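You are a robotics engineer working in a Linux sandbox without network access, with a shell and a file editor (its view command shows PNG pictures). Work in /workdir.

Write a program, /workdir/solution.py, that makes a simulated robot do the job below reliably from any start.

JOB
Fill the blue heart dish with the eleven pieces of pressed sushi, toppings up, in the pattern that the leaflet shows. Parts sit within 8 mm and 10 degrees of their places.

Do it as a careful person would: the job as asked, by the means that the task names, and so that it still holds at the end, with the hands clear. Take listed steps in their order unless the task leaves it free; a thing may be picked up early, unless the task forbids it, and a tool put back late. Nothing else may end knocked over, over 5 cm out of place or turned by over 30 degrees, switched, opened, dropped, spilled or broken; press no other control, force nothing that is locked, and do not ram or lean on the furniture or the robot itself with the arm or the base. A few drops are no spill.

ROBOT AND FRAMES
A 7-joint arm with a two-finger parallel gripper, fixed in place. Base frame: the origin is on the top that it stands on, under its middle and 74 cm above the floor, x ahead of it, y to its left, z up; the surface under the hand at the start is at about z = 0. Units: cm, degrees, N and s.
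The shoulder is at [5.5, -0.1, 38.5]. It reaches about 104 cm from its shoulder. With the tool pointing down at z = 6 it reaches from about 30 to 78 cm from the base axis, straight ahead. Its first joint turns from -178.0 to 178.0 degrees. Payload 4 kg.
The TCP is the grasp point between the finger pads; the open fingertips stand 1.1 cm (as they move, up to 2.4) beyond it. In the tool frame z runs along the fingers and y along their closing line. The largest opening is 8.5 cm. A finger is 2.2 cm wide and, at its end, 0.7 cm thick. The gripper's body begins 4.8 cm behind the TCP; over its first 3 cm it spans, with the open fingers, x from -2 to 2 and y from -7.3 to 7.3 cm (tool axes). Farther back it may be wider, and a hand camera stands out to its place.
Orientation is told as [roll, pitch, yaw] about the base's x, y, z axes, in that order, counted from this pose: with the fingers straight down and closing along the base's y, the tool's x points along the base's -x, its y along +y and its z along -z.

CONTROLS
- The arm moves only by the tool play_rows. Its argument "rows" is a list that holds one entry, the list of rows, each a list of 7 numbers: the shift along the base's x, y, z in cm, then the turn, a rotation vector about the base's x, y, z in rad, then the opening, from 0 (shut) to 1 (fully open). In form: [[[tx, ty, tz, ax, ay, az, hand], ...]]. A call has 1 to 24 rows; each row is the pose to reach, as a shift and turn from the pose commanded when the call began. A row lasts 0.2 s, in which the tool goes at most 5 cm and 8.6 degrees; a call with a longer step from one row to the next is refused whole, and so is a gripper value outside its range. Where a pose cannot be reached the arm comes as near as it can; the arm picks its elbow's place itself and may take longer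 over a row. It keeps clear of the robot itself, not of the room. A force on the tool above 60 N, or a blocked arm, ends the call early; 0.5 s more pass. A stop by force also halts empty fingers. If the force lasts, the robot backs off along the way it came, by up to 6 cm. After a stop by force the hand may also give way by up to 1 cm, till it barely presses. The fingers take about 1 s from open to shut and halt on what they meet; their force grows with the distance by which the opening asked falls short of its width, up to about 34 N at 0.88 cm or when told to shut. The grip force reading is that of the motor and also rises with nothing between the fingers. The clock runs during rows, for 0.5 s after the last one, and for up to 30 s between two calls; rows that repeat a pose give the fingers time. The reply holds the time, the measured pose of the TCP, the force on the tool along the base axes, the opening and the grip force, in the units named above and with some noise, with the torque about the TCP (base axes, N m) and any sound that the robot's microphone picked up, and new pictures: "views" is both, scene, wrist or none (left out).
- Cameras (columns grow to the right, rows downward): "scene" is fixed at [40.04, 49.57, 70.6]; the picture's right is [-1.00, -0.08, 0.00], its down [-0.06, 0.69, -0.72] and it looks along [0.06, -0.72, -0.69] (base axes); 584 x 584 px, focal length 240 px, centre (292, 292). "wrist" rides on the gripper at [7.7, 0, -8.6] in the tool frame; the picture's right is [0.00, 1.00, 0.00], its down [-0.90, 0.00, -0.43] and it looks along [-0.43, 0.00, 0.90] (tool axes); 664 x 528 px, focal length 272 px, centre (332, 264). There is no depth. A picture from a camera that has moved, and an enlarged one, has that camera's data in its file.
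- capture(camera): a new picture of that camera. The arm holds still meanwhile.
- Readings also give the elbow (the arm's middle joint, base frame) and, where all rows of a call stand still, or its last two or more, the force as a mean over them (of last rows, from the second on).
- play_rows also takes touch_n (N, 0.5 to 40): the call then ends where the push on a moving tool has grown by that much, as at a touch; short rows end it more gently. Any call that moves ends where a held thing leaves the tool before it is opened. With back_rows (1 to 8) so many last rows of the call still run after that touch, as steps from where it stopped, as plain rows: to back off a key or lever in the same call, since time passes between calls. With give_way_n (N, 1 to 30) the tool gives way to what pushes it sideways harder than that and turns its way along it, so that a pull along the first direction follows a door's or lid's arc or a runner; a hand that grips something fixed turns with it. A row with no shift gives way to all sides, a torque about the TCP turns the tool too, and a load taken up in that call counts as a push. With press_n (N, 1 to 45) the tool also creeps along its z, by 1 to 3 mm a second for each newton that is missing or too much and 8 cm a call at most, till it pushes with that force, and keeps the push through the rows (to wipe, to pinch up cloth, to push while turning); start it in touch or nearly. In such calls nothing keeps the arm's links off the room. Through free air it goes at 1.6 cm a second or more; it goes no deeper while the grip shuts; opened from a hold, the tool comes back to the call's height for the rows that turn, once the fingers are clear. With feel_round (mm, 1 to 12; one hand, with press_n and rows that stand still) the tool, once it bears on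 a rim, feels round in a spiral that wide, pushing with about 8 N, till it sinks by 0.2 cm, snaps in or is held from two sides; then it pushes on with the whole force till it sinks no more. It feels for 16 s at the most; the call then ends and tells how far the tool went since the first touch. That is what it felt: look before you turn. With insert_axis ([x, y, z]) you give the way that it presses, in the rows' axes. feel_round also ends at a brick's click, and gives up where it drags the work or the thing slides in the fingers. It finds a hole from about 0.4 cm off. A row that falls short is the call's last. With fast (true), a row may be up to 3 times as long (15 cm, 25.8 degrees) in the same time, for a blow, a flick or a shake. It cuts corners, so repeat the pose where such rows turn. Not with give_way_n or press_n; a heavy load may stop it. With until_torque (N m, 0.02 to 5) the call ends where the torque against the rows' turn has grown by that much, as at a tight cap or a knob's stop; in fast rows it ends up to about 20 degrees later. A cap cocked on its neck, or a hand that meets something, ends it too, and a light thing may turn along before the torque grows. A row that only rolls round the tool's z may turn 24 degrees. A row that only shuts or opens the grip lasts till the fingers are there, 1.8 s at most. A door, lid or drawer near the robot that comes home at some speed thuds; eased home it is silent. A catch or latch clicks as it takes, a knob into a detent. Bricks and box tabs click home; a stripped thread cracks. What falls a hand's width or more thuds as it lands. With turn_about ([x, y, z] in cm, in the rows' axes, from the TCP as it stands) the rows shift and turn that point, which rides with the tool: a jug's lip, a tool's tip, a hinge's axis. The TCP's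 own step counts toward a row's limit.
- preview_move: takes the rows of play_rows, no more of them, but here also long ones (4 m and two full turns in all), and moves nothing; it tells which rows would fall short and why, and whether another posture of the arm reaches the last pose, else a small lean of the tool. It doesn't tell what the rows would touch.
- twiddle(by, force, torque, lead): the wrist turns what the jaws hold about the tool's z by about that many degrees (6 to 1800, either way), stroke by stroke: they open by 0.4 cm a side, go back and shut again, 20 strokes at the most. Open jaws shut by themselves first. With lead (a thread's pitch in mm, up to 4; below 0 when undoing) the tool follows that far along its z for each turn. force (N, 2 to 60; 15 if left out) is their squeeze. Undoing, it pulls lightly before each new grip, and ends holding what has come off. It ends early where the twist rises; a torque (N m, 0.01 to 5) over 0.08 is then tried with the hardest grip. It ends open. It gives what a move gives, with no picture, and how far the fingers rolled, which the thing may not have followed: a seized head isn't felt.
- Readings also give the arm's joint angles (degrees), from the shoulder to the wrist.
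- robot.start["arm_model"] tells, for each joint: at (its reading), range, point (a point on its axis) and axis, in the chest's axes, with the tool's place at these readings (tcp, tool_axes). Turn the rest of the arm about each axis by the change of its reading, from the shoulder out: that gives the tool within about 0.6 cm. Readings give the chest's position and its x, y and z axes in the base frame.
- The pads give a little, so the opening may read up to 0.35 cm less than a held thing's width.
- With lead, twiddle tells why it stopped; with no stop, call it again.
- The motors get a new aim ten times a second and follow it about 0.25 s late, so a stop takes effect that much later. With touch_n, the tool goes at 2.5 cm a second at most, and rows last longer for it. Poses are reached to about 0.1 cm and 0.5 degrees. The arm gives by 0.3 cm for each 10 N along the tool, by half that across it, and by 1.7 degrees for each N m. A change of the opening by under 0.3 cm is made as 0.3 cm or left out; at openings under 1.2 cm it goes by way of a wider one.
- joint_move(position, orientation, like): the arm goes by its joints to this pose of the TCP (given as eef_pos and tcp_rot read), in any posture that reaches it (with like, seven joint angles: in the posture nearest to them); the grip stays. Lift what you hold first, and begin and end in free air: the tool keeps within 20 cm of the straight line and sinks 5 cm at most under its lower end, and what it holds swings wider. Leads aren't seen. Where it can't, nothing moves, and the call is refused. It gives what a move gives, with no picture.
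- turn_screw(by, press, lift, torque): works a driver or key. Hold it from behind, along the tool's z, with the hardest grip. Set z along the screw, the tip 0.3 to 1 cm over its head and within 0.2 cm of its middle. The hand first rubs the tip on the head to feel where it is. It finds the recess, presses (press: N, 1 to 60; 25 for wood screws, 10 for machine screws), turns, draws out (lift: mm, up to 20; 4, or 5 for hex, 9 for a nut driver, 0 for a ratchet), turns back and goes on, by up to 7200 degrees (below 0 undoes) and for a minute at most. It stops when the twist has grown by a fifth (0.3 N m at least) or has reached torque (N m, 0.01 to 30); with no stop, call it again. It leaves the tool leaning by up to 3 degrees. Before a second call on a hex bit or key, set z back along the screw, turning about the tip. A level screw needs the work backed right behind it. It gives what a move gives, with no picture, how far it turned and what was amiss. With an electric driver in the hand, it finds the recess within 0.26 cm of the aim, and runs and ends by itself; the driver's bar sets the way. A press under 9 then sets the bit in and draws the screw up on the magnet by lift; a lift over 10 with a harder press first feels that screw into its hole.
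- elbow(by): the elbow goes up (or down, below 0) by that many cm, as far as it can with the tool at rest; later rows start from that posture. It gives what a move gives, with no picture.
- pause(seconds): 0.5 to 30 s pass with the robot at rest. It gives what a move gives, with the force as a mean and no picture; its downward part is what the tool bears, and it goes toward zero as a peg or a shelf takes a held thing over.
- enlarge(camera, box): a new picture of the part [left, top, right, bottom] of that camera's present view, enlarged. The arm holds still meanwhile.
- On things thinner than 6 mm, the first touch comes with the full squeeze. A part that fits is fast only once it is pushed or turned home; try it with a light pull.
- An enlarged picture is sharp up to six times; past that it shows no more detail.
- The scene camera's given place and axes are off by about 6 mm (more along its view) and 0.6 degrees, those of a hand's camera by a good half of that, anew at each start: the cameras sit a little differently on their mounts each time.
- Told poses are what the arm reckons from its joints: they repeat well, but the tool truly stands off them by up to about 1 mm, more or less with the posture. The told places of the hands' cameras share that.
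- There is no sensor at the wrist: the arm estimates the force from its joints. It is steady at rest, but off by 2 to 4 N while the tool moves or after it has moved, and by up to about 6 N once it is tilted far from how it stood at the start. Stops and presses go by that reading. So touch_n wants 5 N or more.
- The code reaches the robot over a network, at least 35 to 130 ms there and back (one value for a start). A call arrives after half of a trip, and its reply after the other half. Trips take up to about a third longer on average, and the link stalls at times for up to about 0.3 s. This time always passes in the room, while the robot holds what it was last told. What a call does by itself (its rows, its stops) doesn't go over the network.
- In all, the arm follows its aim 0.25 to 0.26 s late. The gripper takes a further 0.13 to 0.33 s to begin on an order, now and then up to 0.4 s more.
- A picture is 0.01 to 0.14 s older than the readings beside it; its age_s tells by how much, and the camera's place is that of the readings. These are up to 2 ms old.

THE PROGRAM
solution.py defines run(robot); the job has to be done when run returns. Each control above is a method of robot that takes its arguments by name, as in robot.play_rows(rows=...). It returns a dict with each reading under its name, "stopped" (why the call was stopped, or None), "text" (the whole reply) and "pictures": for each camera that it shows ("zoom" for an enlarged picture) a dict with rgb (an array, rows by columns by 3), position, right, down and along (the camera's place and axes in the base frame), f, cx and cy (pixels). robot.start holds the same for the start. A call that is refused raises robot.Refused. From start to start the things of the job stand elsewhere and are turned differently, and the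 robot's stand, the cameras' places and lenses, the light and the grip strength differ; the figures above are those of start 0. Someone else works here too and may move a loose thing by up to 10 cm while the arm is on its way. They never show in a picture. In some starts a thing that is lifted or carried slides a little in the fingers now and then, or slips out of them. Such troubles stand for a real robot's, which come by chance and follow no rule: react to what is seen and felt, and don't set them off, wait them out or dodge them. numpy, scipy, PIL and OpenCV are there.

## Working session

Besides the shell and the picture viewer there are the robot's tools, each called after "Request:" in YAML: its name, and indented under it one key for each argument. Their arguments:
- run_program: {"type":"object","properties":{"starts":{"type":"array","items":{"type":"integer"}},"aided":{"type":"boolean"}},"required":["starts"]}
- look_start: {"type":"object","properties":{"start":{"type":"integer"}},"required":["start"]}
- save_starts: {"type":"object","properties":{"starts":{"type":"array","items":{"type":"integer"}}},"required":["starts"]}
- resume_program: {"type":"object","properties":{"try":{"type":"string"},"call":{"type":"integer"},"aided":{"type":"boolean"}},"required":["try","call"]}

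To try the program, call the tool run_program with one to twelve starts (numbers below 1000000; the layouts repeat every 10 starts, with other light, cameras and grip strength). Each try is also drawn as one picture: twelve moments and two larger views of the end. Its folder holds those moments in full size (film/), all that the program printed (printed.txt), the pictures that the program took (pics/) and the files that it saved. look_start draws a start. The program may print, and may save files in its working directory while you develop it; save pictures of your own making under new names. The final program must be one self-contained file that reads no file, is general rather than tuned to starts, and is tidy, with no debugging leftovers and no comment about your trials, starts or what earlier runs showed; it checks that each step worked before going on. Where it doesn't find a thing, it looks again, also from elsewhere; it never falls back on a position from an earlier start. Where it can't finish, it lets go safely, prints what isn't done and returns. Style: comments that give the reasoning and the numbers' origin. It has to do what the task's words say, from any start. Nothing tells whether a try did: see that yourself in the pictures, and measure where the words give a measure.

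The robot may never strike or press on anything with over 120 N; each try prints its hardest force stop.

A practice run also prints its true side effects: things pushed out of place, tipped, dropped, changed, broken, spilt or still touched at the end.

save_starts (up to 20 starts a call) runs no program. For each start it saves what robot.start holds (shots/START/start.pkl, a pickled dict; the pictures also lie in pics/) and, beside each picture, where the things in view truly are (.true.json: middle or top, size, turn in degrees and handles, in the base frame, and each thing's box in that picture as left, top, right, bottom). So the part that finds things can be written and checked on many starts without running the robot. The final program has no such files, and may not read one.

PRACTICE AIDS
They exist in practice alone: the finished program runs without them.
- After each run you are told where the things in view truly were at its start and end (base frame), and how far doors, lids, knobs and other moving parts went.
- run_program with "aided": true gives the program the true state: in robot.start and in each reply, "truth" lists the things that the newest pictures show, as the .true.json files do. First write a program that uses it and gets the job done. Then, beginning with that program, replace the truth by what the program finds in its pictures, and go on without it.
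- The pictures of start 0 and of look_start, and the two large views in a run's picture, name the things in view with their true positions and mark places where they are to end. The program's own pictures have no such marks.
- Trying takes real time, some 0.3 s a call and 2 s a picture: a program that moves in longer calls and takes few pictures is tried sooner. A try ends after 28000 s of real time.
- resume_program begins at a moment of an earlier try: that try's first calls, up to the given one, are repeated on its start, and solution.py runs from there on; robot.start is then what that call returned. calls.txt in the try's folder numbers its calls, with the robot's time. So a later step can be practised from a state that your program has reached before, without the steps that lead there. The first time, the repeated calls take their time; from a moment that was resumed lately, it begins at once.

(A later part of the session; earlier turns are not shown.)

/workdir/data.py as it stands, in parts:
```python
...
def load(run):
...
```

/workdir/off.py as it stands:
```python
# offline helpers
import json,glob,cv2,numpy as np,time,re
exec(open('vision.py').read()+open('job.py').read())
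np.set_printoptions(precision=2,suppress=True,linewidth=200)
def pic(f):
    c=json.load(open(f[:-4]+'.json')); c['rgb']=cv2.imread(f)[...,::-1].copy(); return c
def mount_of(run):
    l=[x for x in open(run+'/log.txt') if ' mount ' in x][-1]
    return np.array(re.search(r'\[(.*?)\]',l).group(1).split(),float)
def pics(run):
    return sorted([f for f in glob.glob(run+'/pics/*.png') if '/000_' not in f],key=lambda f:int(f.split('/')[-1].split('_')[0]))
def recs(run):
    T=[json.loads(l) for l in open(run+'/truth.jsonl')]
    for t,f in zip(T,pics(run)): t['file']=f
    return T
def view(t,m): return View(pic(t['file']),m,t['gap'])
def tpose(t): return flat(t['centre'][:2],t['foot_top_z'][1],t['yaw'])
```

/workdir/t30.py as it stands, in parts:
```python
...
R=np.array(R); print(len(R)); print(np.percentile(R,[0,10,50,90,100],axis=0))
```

```bash
cd /workdir && cat vision.py
```

```text
"""Fills the heart dish with the eleven pieces of sushi, in the leaflet's pattern and order.

All measuring is done with the wrist camera, whose true mount is first found from the dish. Each
piece is measured just before it is picked, again in the hand over its slot, and once more after
it is let go. A piece that is not where it should be is searched for, stood up on a tray if it
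has fallen over, and fetched anew. Units are cm and degrees.
"""
from collections import namedtuple
from contextlib import suppress
from itertools import chain, combinations, product

import cv2
import numpy as np
from scipy.ndimage import gaussian_filter, gaussian_filter1d, maximum_filter
from scipy.optimize import least_squares, minimize
from scipy.spatial.distance import cdist
from scipy.spatial.transform import Rotation

# ---------------------------------------------------------------- the things

# Sizes of the pieces, the dish and the trays, all of which stand on the table at z = 0.
HEIGHT, SLAB, BEVEL = 2.3, 0.6, 0.12     # a piece, the topping on it, the topping's rounded top edge
RIM_Z, FLOOR_Z, TRAY_Z = 2.1, 0.8, 0.4
SHAPE = dict(salmon="fan", tuna="fan", cucumber="bar", radish="square", egg="square", nori="square")
PERIOD = dict(fan=360, bar=180, square=90, dish=360)      # turn after which a shape looks the same

# The toppings' hue (degrees), least saturation and range of brightness. The ranges are wide enough
# for warm and cold light; they only have to tell apart the toppings of one shape.
LOOKS = dict(tuna=(-30, 9, 0.15, 0.35, 1.0), salmon=(9, 55, 0.12, 0.5, 1.0), cucumber=(45, 130, 0.15, 0.2, 1.0),
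             egg=(28, 70, 0.15, 0.52, 1.0), radish=(-95, -8, 0.08, 0.33, 1.0), nori=(20, 215, 0.0, 0.0, 0.52))
# Their colours in white light, which serve until a piece of the kind has been seen from close by.
PLAIN_RGB = dict(tuna=(0.82, 0.4, 0.42), salmon=(0.93, 0.62, 0.44), egg=(0.9, 0.78, 0.4), cucumber=(0.52, 0.68, 0.33),
                 radish=(0.8, 0.56, 0.75), nori=(0.2, 0.2, 0.18), rice=(0.75, 0.6, 0.58))
RANDOM = np.random.default_rng(0)


def unit(deg):
    return np.stack([np.cos(np.radians(deg)), np.sin(np.radians(deg))], -1)


def wrap(deg, period=360):
    return (deg + period / 2) % period - period / 2


def turn(v, deg):
    c, s = unit(deg)
    return np.asarray(v, float) @ np.array([[c, s], [-s, c]])


def flat(xy, z, yaw):
    """A pose is x, y, z of a thing's top face, its yaw, and its tilts about the base's x and y."""
    return np.array([xy[0], xy[1], z, yaw, 0.0, 0.0])


def tilt(pose):
    return np.hypot(pose[4], pose[5])


def place(points, pose):
    """Points of a thing (z = 0 on its top face) in the base frame."""
    local = np.c_[turn(points[:, :2], pose[3]), points[:, 2]]
    return pose[:3] + Rotation.from_rotvec([pose[4], pose[5], 0], degrees=True).apply(local)


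# Points along a top edge, their outward normals, and what sort of edge each lies on.
Outline = namedtuple("Outline", "points normals sort")
FREE, SUNK, RIM, SEAM = range(4)  # a piece in the open or between others, the dish, topping on rice


def trace(line, step, sort):
    """Even samples along a closed counter-clockwise line."""
    line = np.vstack([line, line[:1]])
    way = np.r_[0, np.cumsum(np.linalg.norm(np.diff(line, axis=0), axis=1))]
    at = np.linspace(0, way[-1], int(way[-1] / step), endpoint=False)
    points = np.stack([np.interp(at, way, line[:, 0]), np.interp(at, way, line[:, 1]), 0 * at], 1)
    along = np.roll(points, -1, 0) - np.roll(points, 1, 0)
    normals = np.cross(along / np.linalg.norm(along, axis=1, keepdims=True), [0, 0, 1])
    return Outline(points, normals, np.full(len(at), sort))


def rounded(core):
    """A piece is a convex core grown by its corner radius, 0.49."""
    out = unit(np.arange(0.5, 360))
    return trace(core[np.argmax(out @ core.T, 1)] + 0.49 * out, 0.15, FREE)


# The heart is a 9.9 square (3 x 3 cells of 3.3) with half discs on its +x and +y sides. Its frame
# sits in the square's middle. The rim's outer edge runs 0.57 outside of that figure.
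CELL, LOBE = 3.3, 4.95
LOBE_EDGE = [LOBE, 0] + (LOBE + 0.57) * unit(np.linspace(-90, 84.2, 90))
CORNERS = np.array([[1, 1], [-1, 1], [-1, -1], [1, -1]])
OUTLINE = dict(
    square=rounded(CORNERS * [1.05, 1.05]),      # 3.1 x 3.1
    bar=rounded(CORNERS * [2.7, 1.05]),          # 6.4 x 3.1
    # A quarter disc in a 4.7 box, the apex towards -x, -y.
    fan=rounded(np.vstack([[-1.85, -1.85], -2.45 + 4.35 * unit(np.linspace(7.9, 82.1, 40))])),
    dish=trace(np.vstack([[-LOBE - 0.57] * 2, LOBE_EDGE, LOBE_EDGE[::-1, ::-1]]), 0.25, RIM))


def sunk(shape):
    return OUTLINE[shape]._replace(sort=OUTLINE[shape].sort * 0 + SUNK)


def depth_in(shape, pose, xy):
    """How far points lie inside a piece's footprint; below 0 outside of it."""
    points, normals, _ = OUTLINE[shape]
    local = turn(xy - pose[:2], -pose[3])
    return np.min((points * normals).sum(1) - local @ normals[:, :2].T, -1)


# Points all over a piece, their outward normals times the area each stands for, and which are rice.
Skin = namedtuple("Skin", "points areas rice")


def skin(shape):
    points, normals, _ = (part[::3] for part in OUTLINE[shape])          # 0.45 apart
    grid = np.array(list(product(np.arange(-7, 8) * 0.44, repeat=2)))
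    face = np.pad(grid[depth_in(shape, np.zeros(6), grid) > 0.1], ((0, 0), (0, 1)))
    parts = [(face - [0, 0, z], 0 * face + [0, 0, way * 0.44 ** 2]) for z, way in ((0, 1), (HEIGHT, -1))]
    levels = np.r_[0, SLAB / 2, np.linspace(SLAB, HEIGHT, 5)]
    parts += [(points - [0, 0, (a + b) / 2], normals * 0.45 * (b - a)) for a, b in zip(levels, levels[1:])]
    points, areas = map(np.vstack, zip(*parts))
    return Skin(points, areas, points[:, 2] < -SLAB)


SKIN = {shape: skin(shape) for shape in ("fan", "bar", "square")}


# ---------------------------------------------------------------- seeing

CAMERA_AT = np.array([7.7, 0.0, -8.6])           # the wrist camera and its axes in the tool frame
CAMERA_AXES = np.array([[0, 1, 0], [-0.903, 0, -0.43], [-0.43, 0, 0.903]])
PAD_HALF = 1.1                                   # half a finger's width


def fingertip(gap):
    """How far the tips stand beyond the TCP: they swing on 5.67 cm links, 1.1 when fully open."""
    return np.sqrt(5.67 ** 2 - (gap / 2 - 0.55) ** 2) - 3.22


def lookup(image, pixels):
    return cv2.remap(image, pixels.astype(np.float32), None, cv2.INTER_LINEAR, borderMode=cv2.BORDER_REPLICATE)


def edge_field(image):
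    """Each edge as a vector at twice the angle of its normal, and of about one length whatever its
    contrast. Summed along an outline, edges on it add up, and stripes and grain cancel out."""
    gx, gy = (np.atleast_3d(cv2.Sobel(image, -1, k, 1 - k)) / 8 for k in (1, 0))
    field = np.stack([(gx * gx - gy * gy).sum(2), 2 * (gx * gy).sum(2)], -1)
    return field / (np.linalg.norm(field, axis=2, keepdims=True) + 2.5 ** 2)     # less is the camera's noise


class View:
    """A wrist picture. mount is the camera's shift (cm) and turn (degrees) from its told place."""

    def __init__(self, picture, mount, gap):
        self.rgb = np.asarray(picture["rgb"], np.float32) / 255
        self.lab = cv2.cvtColor(self.rgb, cv2.COLOR_RGB2Lab)
        self.f, self.centre = picture["f"], np.array([picture["cx"], picture["cy"]]) - 0.5
        self.eye = np.array(picture["position"], float)
        self.axes = np.array([picture["right"], picture["down"], picture["along"]])
        self.mount, self.gap = mount, gap

    def project(self, points, mount=None):
        mount = self.mount if mount is None else mount
        q = (points - self.eye) @ self.axes.T - mount[:3]
        q = q + np.cross(np.radians(mount[3:]), q)
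        return self.centre + self.f * q[..., :2] / np.maximum(q[..., 2:], 1e-3)

    def rays(self, pixels):
        q = np.c_[(pixels - self.centre) / self.f, np.ones(len(pixels))]
        return (q - np.cross(np.radians(self.mount[3:]), q)) @ self.axes

    def scale(self, point):
        """Pixels per cm at a point."""
        return self.f / max((point - self.eye) @ self.axes[2], 1)

    def inside(self, pixels):
        return ((pixels > 1) & (pixels < np.array(self.rgb.shape[1::-1]) - 2)).all(-1)

    def shows(self, points, blockers=()):
        """Which points are in the picture, and behind neither the gripper nor a (shape, pose)."""
        seen = self.inside(self.project(points))
        eye = CAMERA_AT + self.mount[:3] @ CAMERA_AXES
        ray = CAMERA_AT + (points - self.eye) @ self.axes.T @ CAMERA_AXES - eye
        for x in (PAD_HALF, 0, -PAD_HALF):       # where the ray passes the fingers
            share = (x - eye[0]) / np.minimum(ray[..., 0], -1e-6)
            beside = np.abs(eye[1] + share * ray[..., 1]) - self.gap / 2
            back = fingertip(self.gap) + 0.1 - (eye[2] + share * ray[..., 2])
            finger = (beside > 0.1) & (back > 0) & (beside < 1.0 + 0.9 * back)
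            seen &= (share > 1) | ~(finger | (back > 5))
        for shape, pose in blockers:
            for z in pose[2] - np.array([BEVEL, HEIGHT / 2, HEIGHT]):
                share = (self.eye[2] - z) / (self.eye[2] - points[..., 2:])
                passing = self.eye[:2] + share * (points[..., :2] - self.eye[:2])
                seen &= (share[..., 0] > 0.99) | (depth_in(shape, pose, passing) < -0.05)
        return seen

    def coloured_like(self, kind, pose, burnt=False):
        """Whether the top at a pose has that topping's colour; with burnt, an overexposed one passes."""
        points = OUTLINE[SHAPE[kind]].points
        middle = points.mean(0)
        inner = np.vstack([middle + k * (points - middle) for k in (0.3, 0.55, 0.8)])
        rgb = lookup(self.rgb, self.project(place(inner, pose))[None])[0]
        whiteness = rgb.min(1)           # glare has the lamp's hue, so only the quarter with the least of it counts
        mean = rgb[whiteness <= np.percentile(whiteness, 25)].mean(0)
        hue, saturation, value = cv2.cvtColor(mean[None, None], cv2.COLOR_RGB2HSV)[0, 0]
        low, high, least, darkest, brightest = LOOKS[kind]
        hue_fits = (hue - low) % 360 <= high - low or (kind == "nori" and saturation < 0.08)
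        return darkest <= value <= brightest and (hue_fits and saturation >= least or burnt and value > 0.97)

    def samples(self, shape, pose):
        """The colours that a piece shows: those of its topping and those of its rice."""
        points, areas, rice = SKIN[shape]
        at = place(points, pose)
        out, ray = place(points + areas, pose) - at, self.eye - at
        facing = (out * ray).sum(1) > 0.25 * np.linalg.norm(out, axis=1) * np.linalg.norm(ray, axis=1)
        rgb = lookup(self.rgb, self.project(at)[None])[0]
        return [rgb[facing & self.shows(at) & (rice == part)] for part in (False, True)]

    def search(self, shape, middle, half, z, least=0.4):
        """Scores and poses within half of middle where the shape's outline shows at height z, the best
        first. The picture is redrawn as seen from straight above, and the outline slid over it."""
        points, normals, _ = OUTLINE[shape]
        cell, step = (0.22, 3) if shape == "dish" else (0.16 if half < 20 else 0.2, 6)
        r = int(np.linalg.norm(points, axis=1).max() / cell) + 1
        ticks = np.arange(-int(half / cell) - r, int(half / cell) + r + 1) * cell
        grid = np.stack([*np.meshgrid(middle[0] + ticks, middle[1] + ticks), np.full((len(ticks),) * 2, z)], -1)
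        blur = max(0.5, 0.5 * cell * self.f / (self.eye[2] - z))
        top = lookup(cv2.GaussianBlur(self.lab, (0, 0), blur), self.project(grid))
        if shape == "dish":
            top = 2 * np.clip(6 - top[..., 2], 0, 22)            # blueness alone
        field = cv2.GaussianBlur(edge_field(top) * self.shows(grid)[..., None], (0, 0), 0.8)
        yaws, scores = np.arange(0, PERIOD[shape], step), []
        for yaw in yaws:
            stamp = np.zeros((2 * r + 1, 2 * r + 1, 2), np.float32)
            cols, rows = (np.round(turn(points[:, :2], yaw) / cell).astype(int) + r).T
            angles = np.degrees(np.arctan2(normals[:, 1], normals[:, 0])) + yaw
            np.add.at(stamp, (rows, cols), unit(2 * angles) / len(points))
            scores.append(cv2.matchTemplate(field, stamp, cv2.TM_CCORR))
        best, which = np.max(scores, 0), np.argmax(scores, 0)
        peaks = np.argwhere((best == maximum_filter(best, 9)) & (best > least))
        peaks = sorted(peaks, key=lambda p: -best[p[0], p[1]])
        return [(best[i, j], flat(grid[i + r, j + r], z, yaws[which[i, j]])) for i, j in peaks]


ACROSS = np.arange(-100, 101) * 0.01             # offsets at which an edge is sought


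class Edges:
    """The edges that a view shows near an outline, as a strength at each offset from each point."""

    def __init__(self, view, outline, pose, blockers):
        points, normals, sort = outline
        top = place(points, pose)
        up = place(points + [0, 0, 1], pose) - top
        facing = ((place(points + normals, pose) - top) * (view.eye - top)).sum(1)
        facing /= np.maximum((up * (view.eye - top)).sum(1), 1e-3)
        # Where a side face is turned to the camera, the colour ends at the foot of that face: for a
        # piece at the seam with the rice, for the dish in its own shadow, which is of no use.
        sort = np.where((sort == FREE) & (facing > 0), SEAM, sort)
        points = points - np.outer(np.choose(sort, [BEVEL, BEVEL, 0, SLAB]), [0, 0, 1])
        seen = view.shows(place(points, pose), blockers) & ((sort != RIM) | (facing < 0.03))
        self.view, self.points = view, points[seen]
        self.dbg = np.nonzero(seen)[0], sort[seen]
        self.strength = np.zeros((seen.sum(), len(ACROSS)))
        self.at = view.project(place(self.points, pose))
        along = view.project(place(self.points + 0.01 * np.cross([0, 0, 1], normals[seen]), pose)) - self.at
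        along /= np.linalg.norm(along, axis=1, keepdims=True)
        self.across = turn(along, 90)
        self.scale = view.scale(pose[:3])
        if not seen.any():
            return
        grid = self.at[:, None] + self.scale * ACROSS[:, None] * self.across[:, None]
        profile = np.mean([lookup(view.lab, grid + self.scale * k * along[:, None])
                           for k in np.linspace(-0.06, 0.06, 5)], 0)
        blur = max(0.025, 0.8 / self.scale) / 0.01
        profile = np.dstack([profile, np.linalg.norm(profile[..., 1:], axis=2)])
        light, red, yellow, chroma = np.moveaxis(gaussian_filter1d(profile, blur, axis=1, order=1) * blur, 2, 0)
        # Any change of colour may be a piece's edge. But rice is paler than each topping, and at the
        # rim blue gives way to the table's yellow: that tells these edges from others beside them.
        change = np.sqrt(light ** 2 + red ** 2 + yellow ** 2)
        slope = np.choose(sort[seen][:, None], [change, change, 2 * yellow, 0.4 * light - 0.7 * chroma]).clip(0)
        peak = (slope == maximum_filter(slope, (1, 5))) & view.inside(grid)
        self.strength = peak * slope ** 2 / (slope ** 2 + 2.0 ** 2)          # grain stays under 2 Lab units

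    def offsets(self, pose, mount=None):
        return ((self.view.project(place(self.points, pose), mount) - self.at) * self.across).sum(1) / self.scale

    def support(self, pose):
        """The share of the outline that has an edge right on it. A scrap of outline proves little."""
        near = match(self.strength, self.offsets(pose), max(0.06, 1.3 / self.scale))[2]
        return near.sum() / max(len(near), 40)


def match(strength, offsets, width):
    """For each point: the offset of the edge within about width of it, its weight, and its nearness."""
    weight = strength * np.exp(-0.5 * ((ACROSS - offsets[:, None]) / width) ** 2)
    total = weight.sum(1)
    return weight @ ACROSS / (total + 1e-9), total / (total + 0.15), weight.max(1, initial=0)


GUESSES = RANDOM.uniform(-2, 2, (4000, 6))


def snap(views, outline, pose, spread, blockers=()):
    """Fits an outline to the edges in the views; returns its pose and its median support in them.

    spread says how far the pose may be off: one figure for each entry, or rows of directions.
    Guesses within twice that pick the right edges, and least squares on those edges does the rest."""
    free = np.diag(spread)[np.nonzero(spread)[0]] if np.ndim(spread) == 1 else np.asarray(spread)
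    moved = np.zeros(len(free))
    for widths in ((0.1, 0.08, 0.06, 0.05, 0.04, 0.04), (0.05, 0.04, 0.04)):
        sets = [Edges(view, outline, pose, blockers) for view in views]
        slopes = np.vstack([np.stack([e.offsets(pose + 0.01 * d) / 0.01 for d in free], 1) for e in sets])
        strength = np.vstack([e.strength for e in sets])
        if len(strength) < 10:
            return pose, 0.0
        starts = np.zeros((1, len(free)))
        if not moved.any():
            wide = gaussian_filter1d(maximum_filter(strength, (1, 11)), 5, axis=1)
            guesses = GUESSES[:, :len(free)]
            cells = np.clip(np.round(guesses @ slopes.T / 0.01).astype(int) + len(ACROSS) // 2, 0, len(ACROSS) - 1)
            merit = wide[np.arange(len(wide)), cells].mean(1) - 0.004 * (guesses ** 2).sum(1)
            starts = guesses[np.argsort(-merit)[:6]]
        results = []
        for x in starts:
            for width in widths:
                target, weight, near = match(strength, slopes @ x, width)
                weighted = slopes.T * weight / (4 * width) ** 2      # neighbouring points share their errors
                x = np.linalg.solve(np.eye(len(x)) + weighted @ slopes, weighted @ target - moved)
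            results.append((near.mean() - 0.004 * x @ x, x))
        x = max(results, key=lambda result: result[0])[1]
        pose, moved = pose + x @ free, moved + x
    return pose, np.median([e.support(pose) for e in sets])


def fit_mount(views, dish):
    """The camera mount and the dish's pose that make all views of the dish agree, and the worst misfit."""
    found = []
    for view in views:
        for _, start in view.search("dish", dish[:2], 1.5, RIM_Z)[:1]:
            own, support = snap([view], OUTLINE["dish"], start, [0.25, 0.25, 0.5, 1.5, 0.3, 0.3])
            edges = Edges(view, OUTLINE["dish"], own, ())
            target, weight, _ = match(edges.strength, edges.offsets(own), 0.04)
            if support > 0.7 and len(weight) > 80:
                found.append((edges, target, np.sqrt(weight / weight.sum())))

    def misfits(x, chosen):
        return [(e.offsets(flat(x, RIM_Z, x[2]), x[3:]) - target) * weight for e, target, weight in chosen]

    def fit(chosen):
        # A view is good to some 0.015 cm; the mount is off by some 0.4 cm and 0.4 degrees.
        x = least_squares(lambda x: np.concatenate([m / 0.015 for m in misfits(x, chosen)] + [x[3:] / 0.4]),
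                          np.r_[dish[[0, 1, 3]], np.zeros(6)]).x
        return x[3:], flat(x, RIM_Z, x[2]), max(map(np.linalg.norm, misfits(x, chosen)))

    # Glare on the rim can spoil a view, so one may be left out; but all of them count if they agree.
    fits = [fit(chosen) for count in (len(views), len(views) - 1) for chosen in combinations(found, count)]
    return min(fits, key=lambda result: max(result[2], 0.03), default=(None, None, np.inf))


def find_leaflet(views):
    """The leaflet's plane (a normal towards the robot, and its offset) from print that two views share, or None."""
    sift, features, points = cv2.SIFT_create(), [], []
    for view in views:
        keys, marks = sift.detectAndCompute((view.lab[..., 0] * 2.55).astype(np.uint8), None)
        if len(keys) > 1:
            features.append((view.eye + view.mount[:3] @ view.axes, view.rays(cv2.KeyPoint_convert(keys)), marks))
    for (eye, rays, marks), (eye2, rays2, marks2) in combinations(features, 2):
        for best, second in cv2.BFMatcher().knnMatch(marks, marks2, k=2):
            if best.distance < 0.75 * second.distance:
                pair = np.c_[rays[best.queryIdx], -rays2[best.trainIdx]]
                way, miss = np.linalg.lstsq(pair, eye2 - eye, rcond=None)[:2]
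                point = eye + way[0] * pair[:, 0]
                if miss.sum() < 0.2 ** 2 and 5 < point[2] < 28:          # the rays meet, above the food
                    points.append(point)
    plane, most = None, 12
    for _ in range(300 if len(points) > most else 0):
        a, b, c = RANDOM.choice(points, 3, replace=False)
        normal = np.cross(b - a, c - a)
        normal *= np.sign(-normal[:2] @ a[:2]) / (np.linalg.norm(normal) + 1e-9)
        count = (np.abs((points - a) @ normal) < 0.4).sum()
        if count > most and 0.2 < normal[2] < 0.7:       # it leans back by some 30 degrees
            plane, most = (normal, normal @ a), count
    return plane


# ---------------------------------------------------------------- finding a fallen piece

# A fallen piece may lie any way up, so it is found by its colours and not by its top's outline.

def cells(lab):
    return tuple(np.moveaxis(((lab + [0, 64, 64]) / [8, 2, 2]).astype(int).clip(0, 79), -1, 0))


def frequencies(lab):
    counts = np.zeros((13, 80, 80))
    np.add.at(counts, cells(lab), 1 / max(len(lab), 1))
    return gaussian_filter(counts, 0.8, mode="nearest")


def palette(samples):
    """How often each colour may show on a surface that showed these: deeper or paler, in other shade and glare."""
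    rgb = RANDOM.choice(np.vstack(samples), 20000).clip(0, 1)
    depth, shade, glare = (RANDOM.uniform(*span, (len(rgb), 1)) for span in ((-0.65, 0.7), (-0.5, 0.5), (0, 0.68)))
    rgb = np.clip(rgb ** np.exp(depth) * np.exp(shade + RANDOM.normal(0, 0.01, rgb.shape)), 0, 1)
    rgb += (1 - rgb) * glare ** 2
    return frequencies(cv2.cvtColor(rgb.astype(np.float32)[None], cv2.COLOR_RGB2Lab)[0])


def graininess(view, scale):
    """From 0 to 1: whether the brightness changes in all directions, as on rice and not on stripes.
    Even overexposed rice changes by 0.2 of its brightness per cm, and toppings by under 0.12."""
    light = cv2.GaussianBlur(view.lab[..., 0], (0, 0), 0.035 * scale)
    gx, gy = (cv2.Sobel(light, -1, k, 1 - k) / 8 * scale for k in (1, 0))
    xx, yy, xy, mean = (cv2.GaussianBlur(m, (0, 0), 0.2 * scale) for m in (gx * gx, gy * gy, gx * gy, light + 10))
    least = ((xx + yy) / 2 - np.hypot((xx - yy) / 2, xy)) / (0.15 * mean) ** 2
    return least ** 2 / (least ** 2 + 1)


def evidence(view, palettes, kind, known, centre, around):
    """For each pixel, from -1 to 1: whether it is the sought piece's topping, and whether its rice.

    Against that speak the known pieces' own colours where those stand, and the colours of the
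    background, which is all that lies further than around from the centre."""
    scale = view.scale(centre)
    lab, grainy = cv2.GaussianBlur(view.lab, (0, 0), 0.04 * scale), graininess(view, scale)
    colour, blank = cells(lab), np.zeros(lab.shape[:2], np.uint8)
    top, rice, other = palettes[kind][colour], palettes["rice"][colour] * grainy, np.zeros(blank.shape)
    apart = cv2.circle(blank.copy(), view.project(centre).astype(int).tolist(), int(around * scale), 1, -1) == 0
    for neighbour, pose in known:
        pixels = view.project(place(1.08 * SKIN[SHAPE[neighbour]].points + [0, 0, 0.1], pose))
        if view.inside(pixels).any():
            mask = cv2.fillConvexPoly(blank.copy(), cv2.convexHull(pixels.astype(np.int32)), 1) > 0
            other = np.maximum(other, mask * np.maximum(rice, palettes[neighbour][colour]))
            apart &= ~mask
    other += frequencies(lab[apart][::3])[colour] * (1 - 0.7 * grainy) + 2e-5        # no colour is impossible
    return (np.dstack([top - other, rice - other]) / (top + rice + other)[..., None]).astype(np.float32)


def cover(view, shown, shape, tops, frames, thin):
    """For many poses (top's middle, axes as rows): how much of a piece's mean silhouette lies on evidence for it."""
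    points, areas, rice = (part[::thin] for part in SKIN[shape])
    shown, ray = lookup(shown, view.project(tops[:, None] + points @ frames)), view.eye - tops
    facing = np.einsum("pij,pj->pi", frames, ray / np.linalg.norm(ray, axis=1, keepdims=True)) @ areas.T
    silhouette = np.linalg.norm(areas, axis=1).sum() / 4
    return (facing.clip(0) * np.where(rice, shown[..., 1], shown[..., 0])).sum(1) / silhouette


def contour(view, field, shape, tops, frames):
    """For many poses: how much of a piece's silhouette and seam lies on edges. Its rice is 0.1 narrower."""
    points, normals, _ = (part[::3] for part in OUTLINE[shape])
    rings = np.vstack([points - [0, 0, BEVEL], points - [0, 0, SLAB], points - 0.1 * normals - [0, 0, HEIGHT - 0.1]])
    ahead = rings + 0.01 * np.tile(np.cross([0, 0, 1], normals), (3, 1))
    at, ahead = (view.project(tops[:, None] + line @ frames) for line in (rings, ahead))
    along = (ahead - at) @ [1, 1j] / (0.01 * view.scale(tops.mean(0)))
    ray = np.einsum("pij,pj->pi", frames, view.eye - tops)
    side, top = ray @ normals.T > 0, ray[:, 2:] > 0              # which faces are turned to the camera
    agreement = -(lookup(field, at) @ [1, -1j] * along ** 2).real / np.abs(along).clip(1e-6)
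    return (agreement * np.hstack([side != top, side, side == top])).sum(1) / len(points)


def locate(views, maps, shape, centre):
    """The pose near centre in which a piece best fits all views, and how well it covers their evidence:
    0.6 or more for a true pose, about 0 for a false one.

    Random poses are bred in ever smaller steps, and the best survive. The colours find the piece;
    the edges, which are sharper but mislead from afar, have their say in the later rounds."""
    points, scales = SKIN[shape].points, [view.scale(centre) for view in views]
    middle = points.mean(0)
    fields = [edge_field(cv2.GaussianBlur(view.lab, (0, 0), 0.04 * scale) * np.float32(scale / 10))
              for view, scale in zip(views, scales)]

    def blurred(images, cm):
        return [cv2.GaussianBlur(image, (0, 0), cm * scale) for image, scale in zip(images, scales)]

    def merit(centres, turns, soft, sharp=()):
        frames = turns.as_matrix().transpose(0, 2, 1)
        tops, thin = centres - middle @ frames, 3 if len(centres) > 600 else 1
        total = sum(cover(view, shown, shape, tops, frames, thin) for view, shown in zip(views, soft))
        total += sum(contour(view, field, shape, tops, frames) for view, field in zip(views, sharp))
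        lowest = tops[:, 2] + (frames[..., 2] @ points.T).min(1)
        return total / len(views) + lowest.clip(max=0)           # nothing lies in the table

    centres = centre + RANDOM.uniform(-1, 1, (6000, 3)) * [2.5, 2.5, 1.7]
    turns = Rotation.from_quat(RANDOM.normal(size=(6000, 4)))
    for keep, step in zip((80, 60, 40, 30, 20, 12, 8, 6, 4, 3, 2, 1), np.geomspace(0.6, 0.04, 12)):
        soft, sharp = blurred(maps, max(0.12, step / 2)), blurred(fields, max(0.05, step / 2)) if keep <= 20 else ()
        best = np.argsort(-merit(centres, turns, soft, sharp))[:keep]
        for _ in range(3):
            parents = np.repeat(best, 40)
            change = RANDOM.normal(0, step, (len(parents), 6)) * RANDOM.random((len(parents), 1))
            change[::40] = 0             # each parent stays in the running
            centres = centres[parents] + change[:, :3]
            turns = Rotation.from_rotvec(change[:, 3:] / 1.2) * turns[parents]
            best = merit(centres, turns, soft, sharp).reshape(keep, 40).argmax(1) + 40 * np.arange(keep)
        centres, turns = centres[best], turns[best]
    up = turns[0].apply([0, 0, 1])
    lean = np.array([-up[1], up[0], 0]) * np.arccos(up[2]) / np.hypot(up[0], up[1])
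    yaw = (Rotation.from_rotvec(-lean) * turns[0]).as_rotvec()[2]
    return np.r_[centres[0] - turns[0].apply(middle), np.degrees([yaw, *lean[:2]])], merit(centres, turns, soft)[0]
```

```bash
cd /workdir && cat debug.py build.sh slips.py tumble.py ev2.sh; ls
```

```text
# ---- dev logging
import sys,time,traceback,json
TJ=open('truth.jsonl','w')
np.set_printoptions(precision=2,suppress=True,linewidth=220)
LOG=open('log.txt','w'); CTX={'n':0,'truth':None,'t':0,'job':None}
def log(*a): print('%5.1f #%d'%(CTX['t'],CTX['n']),*a,file=LOG,flush=True)
class Spy:
    def __init__(s,r):
        s.r=r; s.start=r.start; s.Refused=r.Refused
        if 'wrist' not in (r.start.get('pictures') or {}) or 'eef_pos' not in r.start:
            s.start={**r.pause(seconds=.5),'pictures':r.capture(camera='wrist')['pictures']}; print('{"n":0,"tag":"","gap":8.5,"truth":null}',file=TJ)
    def __getattr__(s,n):
        def f(**k):
            if n=='play_rows' and CTX.get('hook'): CTX['hook'](k)
            r=getattr(s.r,n)(**k); CTX['n']+=1; CTX['t']=r.get('t',CTX['t'])
            if n in('elbow','joint_move'): log('  '+n,CTX.get('j'),'->',np.array(r['joint angles']).round())
            if isinstance(r,dict) and 'joint angles' in r:
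                CTX['j']=np.array(r['joint angles']).round(); CTX['jm']=np.maximum(CTX.get('jm',0),abs(CTX['j']))
            if r.get('truth'): CTX['truth']=r['truth']
            if r.get('pictures'):
                c=list(r['pictures'].values())[0]
                print(json.dumps(dict(n=CTX['n'],tag=sys._getframe(2).f_code.co_name,pos=list(map(float,c['position'])),eef=list(map(float,r.get('eef_pos',[]))),gap=float(CTX['job'].arm.gap),truth=r.get('truth')),default=lambda o:np.asarray(o).tolist()),file=TJ,flush=True)
            if r.get('stopped'): log('  STOP',str(r['stopped'])[:70],r.get('eef_pos'),r.get('finger_gap'),r.get('grasp_force'))
            return r
        return f
def tru(p):
    T=[t for t in CTX['truth'] or [] if 'sushi' in t['name'] and t['name'].split()[0] in SHAPE]
    if not T or p is None: return ''
    t=min(T,key=lambda t:np.linalg.norm(np.array([*t['centre'][:2],t['foot_top_z'][1]])-p[:3]))
    return 'err %s tilt %d'%(np.array([*(p[:2]-t['centre'][:2]),p[2]-t['foot_top_z'][1],wrap(p[3]-t['yaw'],90)]),t['tilt'])
_snap=snap; SN=[]
def snap(*a,**k):
    r=_snap(*a,**k); SN.append((a[2],*r)); return r
_fm=fit_mount
def fit_mount(*a):
    r=_fm(*a); log('mount',r[0],r[1],'%.3f'%r[2],np.array([s[2] for s in SN[-5:]])); return r
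def spy(cls,name,show):
    f=getattr(cls,name)
    def g(self,*a,**k):
        n=len(SN); t=time.time(); r=f(self,*a,**k); m=show(self,a,r,SN[n:])
        if m: log(name,*m)
        return r
    setattr(cls,name,g)
spy(Job,'find_dish',lambda s,a,r,sn:(s.dish[:4],len(r),np.array([x[2] for x in sn])))
spy(Job,'survey',lambda s,a,r,sn:({k:[p[:3].round(1).tolist() for p in v] for k,v in s.loose.items()},s.leaflet))
def insp(s,a,r,sn):
    new=[k for k in s.filled if k not in CTX.get('old',{})]; old=CTX.get('old',{}); CTX['old']=dict(s.filled)
    out=['q',' '.join('%d'%(100*x[2]) for x in sn)]
    for k in new:
        aim=CTX.get('aim',(None,None)); d=s.filled[k]-(aim[1] if aim[0]==k else flat(SLOTS[k].xy,TOP_Z,SLOTS[k].yaw))
        out+=['NEW',k,np.array([*d[:2],wrap(d[3],90)]),tru(in_dish(s.dish,s.filled[k]))]
    for k in a[0]:
        if k not in s.filled: out+=['GONE',k]
        elif k in old and np.linalg.norm((old[k]-s.filled[k])[:2])>.15: out+=['shift',k,(s.filled[k]-old[k])[:2]]
    return out
spy(Job,'inspect',insp)
spy(Job,'fill',lambda s,a,r,sn:('NOTE failure %d'%s.failures if s.failures else '','last q%.2f'%sn[-1][2] if sn else ''))
spy(Job,'hunt',lambda s,a,r,sn:('NOTE',a[0],r[0],'tilt %d'%tilt(r[0]),['%.2f'%x[2] for x in sn]))
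spy(Job,'relay',lambda s,a,r,sn:('NOTE done',a[0]))
spy(Job,'neighbours',lambda s,a,r,sn:('NOTE',[(k,tru(p)) for k,p in r],['%.2f'%x[2] for x in sn]) if sn else None)
spy(Job,'easy',lambda s,a,r,sn:('NOTE',a[0],r))
_lc=locate
def locate(v,m,shape,c):
    r=_lc(v,m,shape,c); mid=place(np.array([[0,0,-1.15]]),r[0])[0]
    T=[t for t in CTX['truth'] or [] if t['name'].split()[0] in SHAPE]
    t=min(T,key=lambda t:np.linalg.norm(t['centre']-mid)) if T else None
    log('NOTE locate',c,'merit %.2f tilt %d'%(r[1],tilt(r[0])),*((t['name'][:6],t['centre'],'err',mid-t['centre'],'tilt',t['tilt']) if t else ())); return r
_pk=Job.pick
def pk(s,tool,w,*a):
    r=_pk(s,tool,w,*a); log('pick' if sys._getframe(1).f_code.co_name=='fill' else 'NOTE relay pick',r if r else 'None',tool,'gap %.2f -> %.2f %.1f N'%(s.arm.gap,s.arm.reply['finger_gap'],s.arm.reply['grasp_force'])); return r
Job.pick=pk
_sd=Job.set_down
def sd(s):
    if s.home is not None: log('NOTE set_down',s.home)
    _sd(s)
Job.set_down=sd
spy(Job,'spot',lambda s,a,r,sn:(a[1],a[3],'NONE',np.array([x[2] for x in sn])) if r is None else None if a[3]>3 and np.linalg.norm((r-a[2])[:2])<.3 and sn[-1][2]>.8 else (a[1],'d',(r-a[2])[:3],'q%.2f'%sn[-1][2],tru(r)))
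spy(Job,'close_in',lambda s,a,r,sn:(a[0],None) if r is None else (a[0],r[0][:4],np.array(r[1])))
def ih(s,a,r,sn):
    d=max(sn,key=lambda x:x[2])[1]-a[2]; h=s.arm.tool[3]
    return ('LOST' if r is None else '',np.array([*turn(d[:2],-h),d[2],d[3],turn(d[4:],-h)[1]]),'q',np.array([x[2] for x in sn]),tru(r))
spy(Job,'in_hand',ih)
spy(Job,'dish_under_hand',lambda s,a,r,sn:('MOVED' if r is None else '',(sn[-1][1]-sn[-1][0])[[0,1,3]],'q%.2f'%sn[-1][2]))
_bp=best_place
def best_place(n,f):
    r=_bp(n,f); CTX['aim']=(n,r.copy()); return r
_init=Job.__init__
def init(s,r): CTX['job']=s; _init(s,r)
Job.__init__=init
def verdict():
    T=CTX['truth']
    D=[t for t in T or [] if t['name']=='heart dish']
    if not D: return
    d=D[0]; o=np.array(d['centre'][:2])-(7.68-4.95*2**.5)*unit(d['yaw']+90); dish=flat(o,2.1,d['yaw']+45); out=[]; bad=0
    for k,sl in enumerate(SLOTS):
        p=in_dish(dish,flat(sl.xy,TOP_Z,sl.yaw)); C=[t for t in T if t['name'].startswith(sl.kind)]
        if not C: out.append('%d:none'%k); bad+=1; continue
        t=min(C,key=lambda t:np.linalg.norm(t['centre'][:2]-p[:2])); e=np.linalg.norm(t['centre'][:2]-p[:2]); a=wrap(t['yaw']-p[3],PERIOD[SHAPE[sl.kind]])
        b=e>.7 or abs(a)>8 or t['tilt']>5 or abs(t['foot_top_z'][1]-3.1)>.25; bad+=b
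        out.append('%s%.1f/%d'%('BAD%d(tilt%d z%.1f) '%(k,t['tilt'],t['foot_top_z'][1]) if b else '',10*e,a))
    log('VERDICT','FAIL' if bad else 'ok',' '.join(out))
_run=run
def run(robot):
    t=time.time()
    try: _run(Spy(robot))
    except Exception: log(traceback.format_exc()); raise
    verdict(); log('real %.0f s'%(time.time()-t),CTX['jm'])
cd /workdir
if [ "$1" = dev ]; then cat vision.py job.py debug.py > solution.py
elif [ "$1" = slips ]; then (cat vision.py job.py debug.py; echo "SLIPS=$2; PROB=$3"; cat slips.py) > solution.py
elif [ "$1" = tumble ]; then (cat vision.py job.py debug.py; echo "PLAN=$2"; cat tumble.py) > solution.py
else cat vision.py job.py | grep -v 'self\.dbg' > solution.py; fi
python3 -c "import ast;ast.parse(open('solution.py').read())"

# ---- dev: emulate slips by opening the jaws a little during a carry
RNG=np.random.default_rng(); LEFT=[int(SLIPS)]
def hook(k):
    f=sys._getframe(3); job=CTX['job']; rows=k['rows'][0]
    if f.f_code.co_name!='set_in' or len(rows)<6 or np.linalg.norm(rows[-1][:2])<6 or LEFT[0]<=0 or RNG.random()>PROB: return
    LEFT[0]-=1
    d=np.array([abs(job.dish_room(job.arm.tool[:2]+r[:2])+1) for r in rows]); w=np.where(d<3,5.,1.); i=RNG.choice(len(rows),p=w/w.sum())
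    for r in rows[max(0,i-3):]: r[6]+=.047
    log('NOTE EMULATED SLIP',i,len(rows))
CTX['hook']=hook

# ---- dev: lay pieces on their sides or toppings, then let the program stand them up
_tc=tilt_cost; _fill=Job.fill
def fill(self):
    global tilt_cost
    number,pose=self.choose(); kind=SLOTS[number].kind
    if number not in PLAN:
        self.loose[kind].append(pose); return _fill(self)
    targets=PLAN.pop(number); f=self.close_in(number,pose)
    if f is None: return
    pose=f[0]; self.hunts[kind]=1
    for i,tg in enumerate(targets):
        if i: pose=self.hunt(kind)
        tilt_cost=lambda a:0.05*(a-tg)**2
        log('NOTE TUMBLE',kind,tg); self.relay(kind,pose); tilt_cost=_tc; self.look_at_dish()
    self.hunts[kind]=0
Job.fill=fill
for d in "$@"; do echo "== $d $(grep -E 'VERDICT|real' $d/log.txt | cut -c1-120 | tr '\n' ' ') elbows $(grep -c ' elbow ' $d/log.txt)"; grep -E "NOTE|joint_move|STOP|Error|File|LOST|MOVED|GONE|NONE|None|shift" $d/log.txt | grep -v -E "relay NOTE|hunt NOTE" | sed -E 's/NOTE //; s/  +/ /g; s/stopped in row//; s/inspect q.*(GONE|shift)/inspect \1/' | cut -c1-${W:-125} | head -${N:-60}; head -3 $d/printed.txt| grep -v "All eleven" | cut -c1-200; done
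aided.py
an.py
armlib.py
base.py
build.sh
cases.pkl
cols.pkl
data.py
debug.py
devlib.py
draw.py
drops.py
ev.sh
ev1.py
ev2.py
ev2.sh
ev3.py
ev4.py
ev5.py
exp.py
exp2.py
geo1.py
job.py
job_v1.py
job_v2.py
job_v3.py
m.png
m0.png
m1.png
mkcases.py
mont.py
mounts.pkl
off.py
pics
runs
shots
slips.py
solution.py
st.py
start0
stray.py
sumlog.sh
t1.py
t10.py
t11.py
t12.py
t13.py
t14.py
t14b.py
t15.py
t16.py
t17.py
t18.py
t18b.py
t19.py
t2.py
t20.py
t21.py
t22.py
t23.py
t24.py
t25.py
t26.py
t27.py
t28.py
t29.py
t3.py
t30.py
t4.py
t5.py
t6.py
t7.py
t8.py
t9.py
tall.py
tumble.py
vision.py
vision_v1.py
vision_v3.py
x.npy
```

```bash
cd /workdir && cat > t31.py <<'E'
import json,glob,numpy as np
import matplotlib; matplotlib.use('Agg')
E
python3 - <<'E'
import json,glob,numpy as np
for s in (0,1,2,6):
    f=sorted(glob.glob(f'/workdir/shots/{s}/pics/*scene*.true.json'))[0]
    T=json.load(open(f)); T=T['things'] if isinstance(T,dict) and 'things' in T else T
    trays=[t for t in T if 'tray' in t['name'] or 'plate' in t['name']]
    for tr in trays:
        print(s,tr['name'],tr.get('centre'),tr.get('size'),tr.get('yaw'))
        a=np.radians(tr['yaw']); R=np.array([[np.cos(a),np.sin(a)],[-np.sin(a),np.cos(a)]])
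        print('   ',[ (t['name'][:3],(R@(np.array(t['centre'][:2])-tr['centre'][:2])).round(1).tolist()) for t in T if 'sushi' in t['name'] and t is not tr and np.linalg.norm(np.array(t['centre'][:2])-tr['centre'][:2])<16 and 'tray' not in t['name']])
E
cat t30.py | head -40; tail -30 runs/037*/log.txt | cut -c1-200
```

```text
0 brown sushi tray [9.0, -32.6, 0.7] [23.0, 28.0, 1.3] -138.0
    [('sal', [-5.3, -7.6]), ('tun', [5.3, 8.1]), ('cuc', [5.2, -6.0]), ('rad', [-5.1, 8.1]), ('egg', [-4.5, 0.2])]
1 brown sushi tray [16.1, -25.0, 0.7] [23.0, 28.0, 1.3] -129.0
    [('sal', [-5.3, -7.5]), ('tun', [5.4, 8.1]), ('cuc', [5.2, -6.1]), ('rad', [-5.0, 8.2]), ('egg', [-4.5, 0.3])]
2 brown sushi tray [17.8, -24.3, 0.7] [23.0, 28.0, 1.3] -137.0
    [('sal', [-5.4, -7.5]), ('tun', [5.4, 8.2]), ('cuc', [5.2, -6.0]), ('rad', [-5.0, 8.2]), ('egg', [-4.5, 0.3])]
6 brown sushi tray [16.3, -25.2, 0.7] [23.0, 28.0, 1.3] -136.0
    [('sal', [-5.4, -7.4]), ('tun', [5.4, 8.2]), ('cuc', [5.1, -6.1]), ('rad', [-5.0, 8.3]), ('egg', [-4.5, 0.3])]
exec(open('off.py').read()); import pickle
C=[c for c in pickle.load(open('cases.pkl','rb')) if c['pos']]; rng=np.random.default_rng(0); R=[]
for c in C:
    near=[(k,p) for k,p in c['known'] if np.linalg.norm(p[:2]-c['t']['centre'][:2])<7.5 and abs(p[2]-2.7)<.1]
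    if not near: continue
    V=[View(pic(f),c['mount'],g) for f,g in c['files']]
    for k,p in near:
        s=p+[*rng.normal(0,.3,2),0,rng.normal(0,4),0,0]; row=[]
        for o,sp in (OUTLINE[SHAPE[k]],[.4,.4,0,5,0,0]),(OUTLINE[SHAPE[k]],[.4,.4,.12,5,0,0]),(sunk(SHAPE[k]),[.4,.4,.12,5,0,0]):
            m,q=snap(V,o,s,sp); row+=[q,np.linalg.norm((m-p)[:2])]
        R.append(row)
R=np.array(R); print(len(R)); print(np.percentile(R,[0,10,50,90,100],axis=0))
225.8 #6 find_dish [ 32.11  -4.91   2.1  273.  ] 3 [0.76 0.92]
239.4 #16 mount [ 0.05  0.42 -0.41 -0.27  0.33 -0.35] [ 32.06  -4.71   2.1  273.61   0.     0.  ] 0.029 [0.91 0.91 0.92 0.91 0.88]
338.8 #52 survey {'salmon': [], 'tuna': [[21.1, -24.8, 2.7]], 'cucumber': [[51.6, 11.2, 2.7], [8.2, -24.5, 2.7]], 'radish': [[64.4, 11.6, 2.7], [25.6, -27.5, 2.7]], 'egg': [[46.0, 16.2, 2.7], [19.3, -
362.5 #64 NOTE locate [ 31.57 -13.91   2.7 ] merit 0.57 tilt 3 salmon [30.3, -12.3, 2.0] err [-0.16 -0.07  0.07] tilt 0
362.5 #64 hunt NOTE salmon [  30.23  -12.44    3.07 -175.57    0.      0.  ] tilt 0 ['0.67']
392.2 #76 NOTE locate [ 33.74 -10.51   2.7 ] merit 0.77 tilt 2 tuna s [35.2, -11.9, 2.0] err [ 0.06 -0.07 -0.12] tilt 0
392.2 #76 hunt NOTE tuna [ 35.17 -12.07   3.02 -83.87   0.     0.  ] tilt 0 ['0.66']
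424.1 #90 NOTE locate [39.38 -3.71  2.7 ] merit 0.49 tilt 1 salmon [39.3, -1.7, 2.0] err [-0.09 -0.08 -0.03] tilt 0
424.1 #90 hunt NOTE salmon [39.22 -1.74  3.03  6.04  0.    0.  ] tilt 0 ['0.73']
440.9 #92 close_in 3 None
440.9 #92 fill  
457.4 #104 NOTE locate [ 20.84 -25.4    2.7 ] merit 0.55 tilt 125 tuna s [21.0, -25.1, 2.9] err [-0.07 -0.01  0.15] tilt 125
457.4 #104 hunt NOTE tuna [  20.18  -24.54    2.38 -125.23  -75.2  -100.21] tilt 125 ['0.23']
457.4 #104 neighbours NOTE [] ['0.41', '0.50']
457.4 #104 easy NOTE tuna False
475.5 #105 VERDICT FAIL 0.4/0 1.4/2 0.8/2 BAD3(tilt0 z3.1) 69.2/2 BAD4(tilt0 z2.7) 272.1/36 BAD5(tilt0 z2.7) 221.9/43 BAD6(tilt0 z2.7) 261.8/33 BAD7(tilt0 z2.7) 352.9/42 BAD8(tilt0 z2.7) 191.0/-39 BAD
475.5 #105 real 435 s [ 64.  35.  69. 141.  35.  73. 116.]
```

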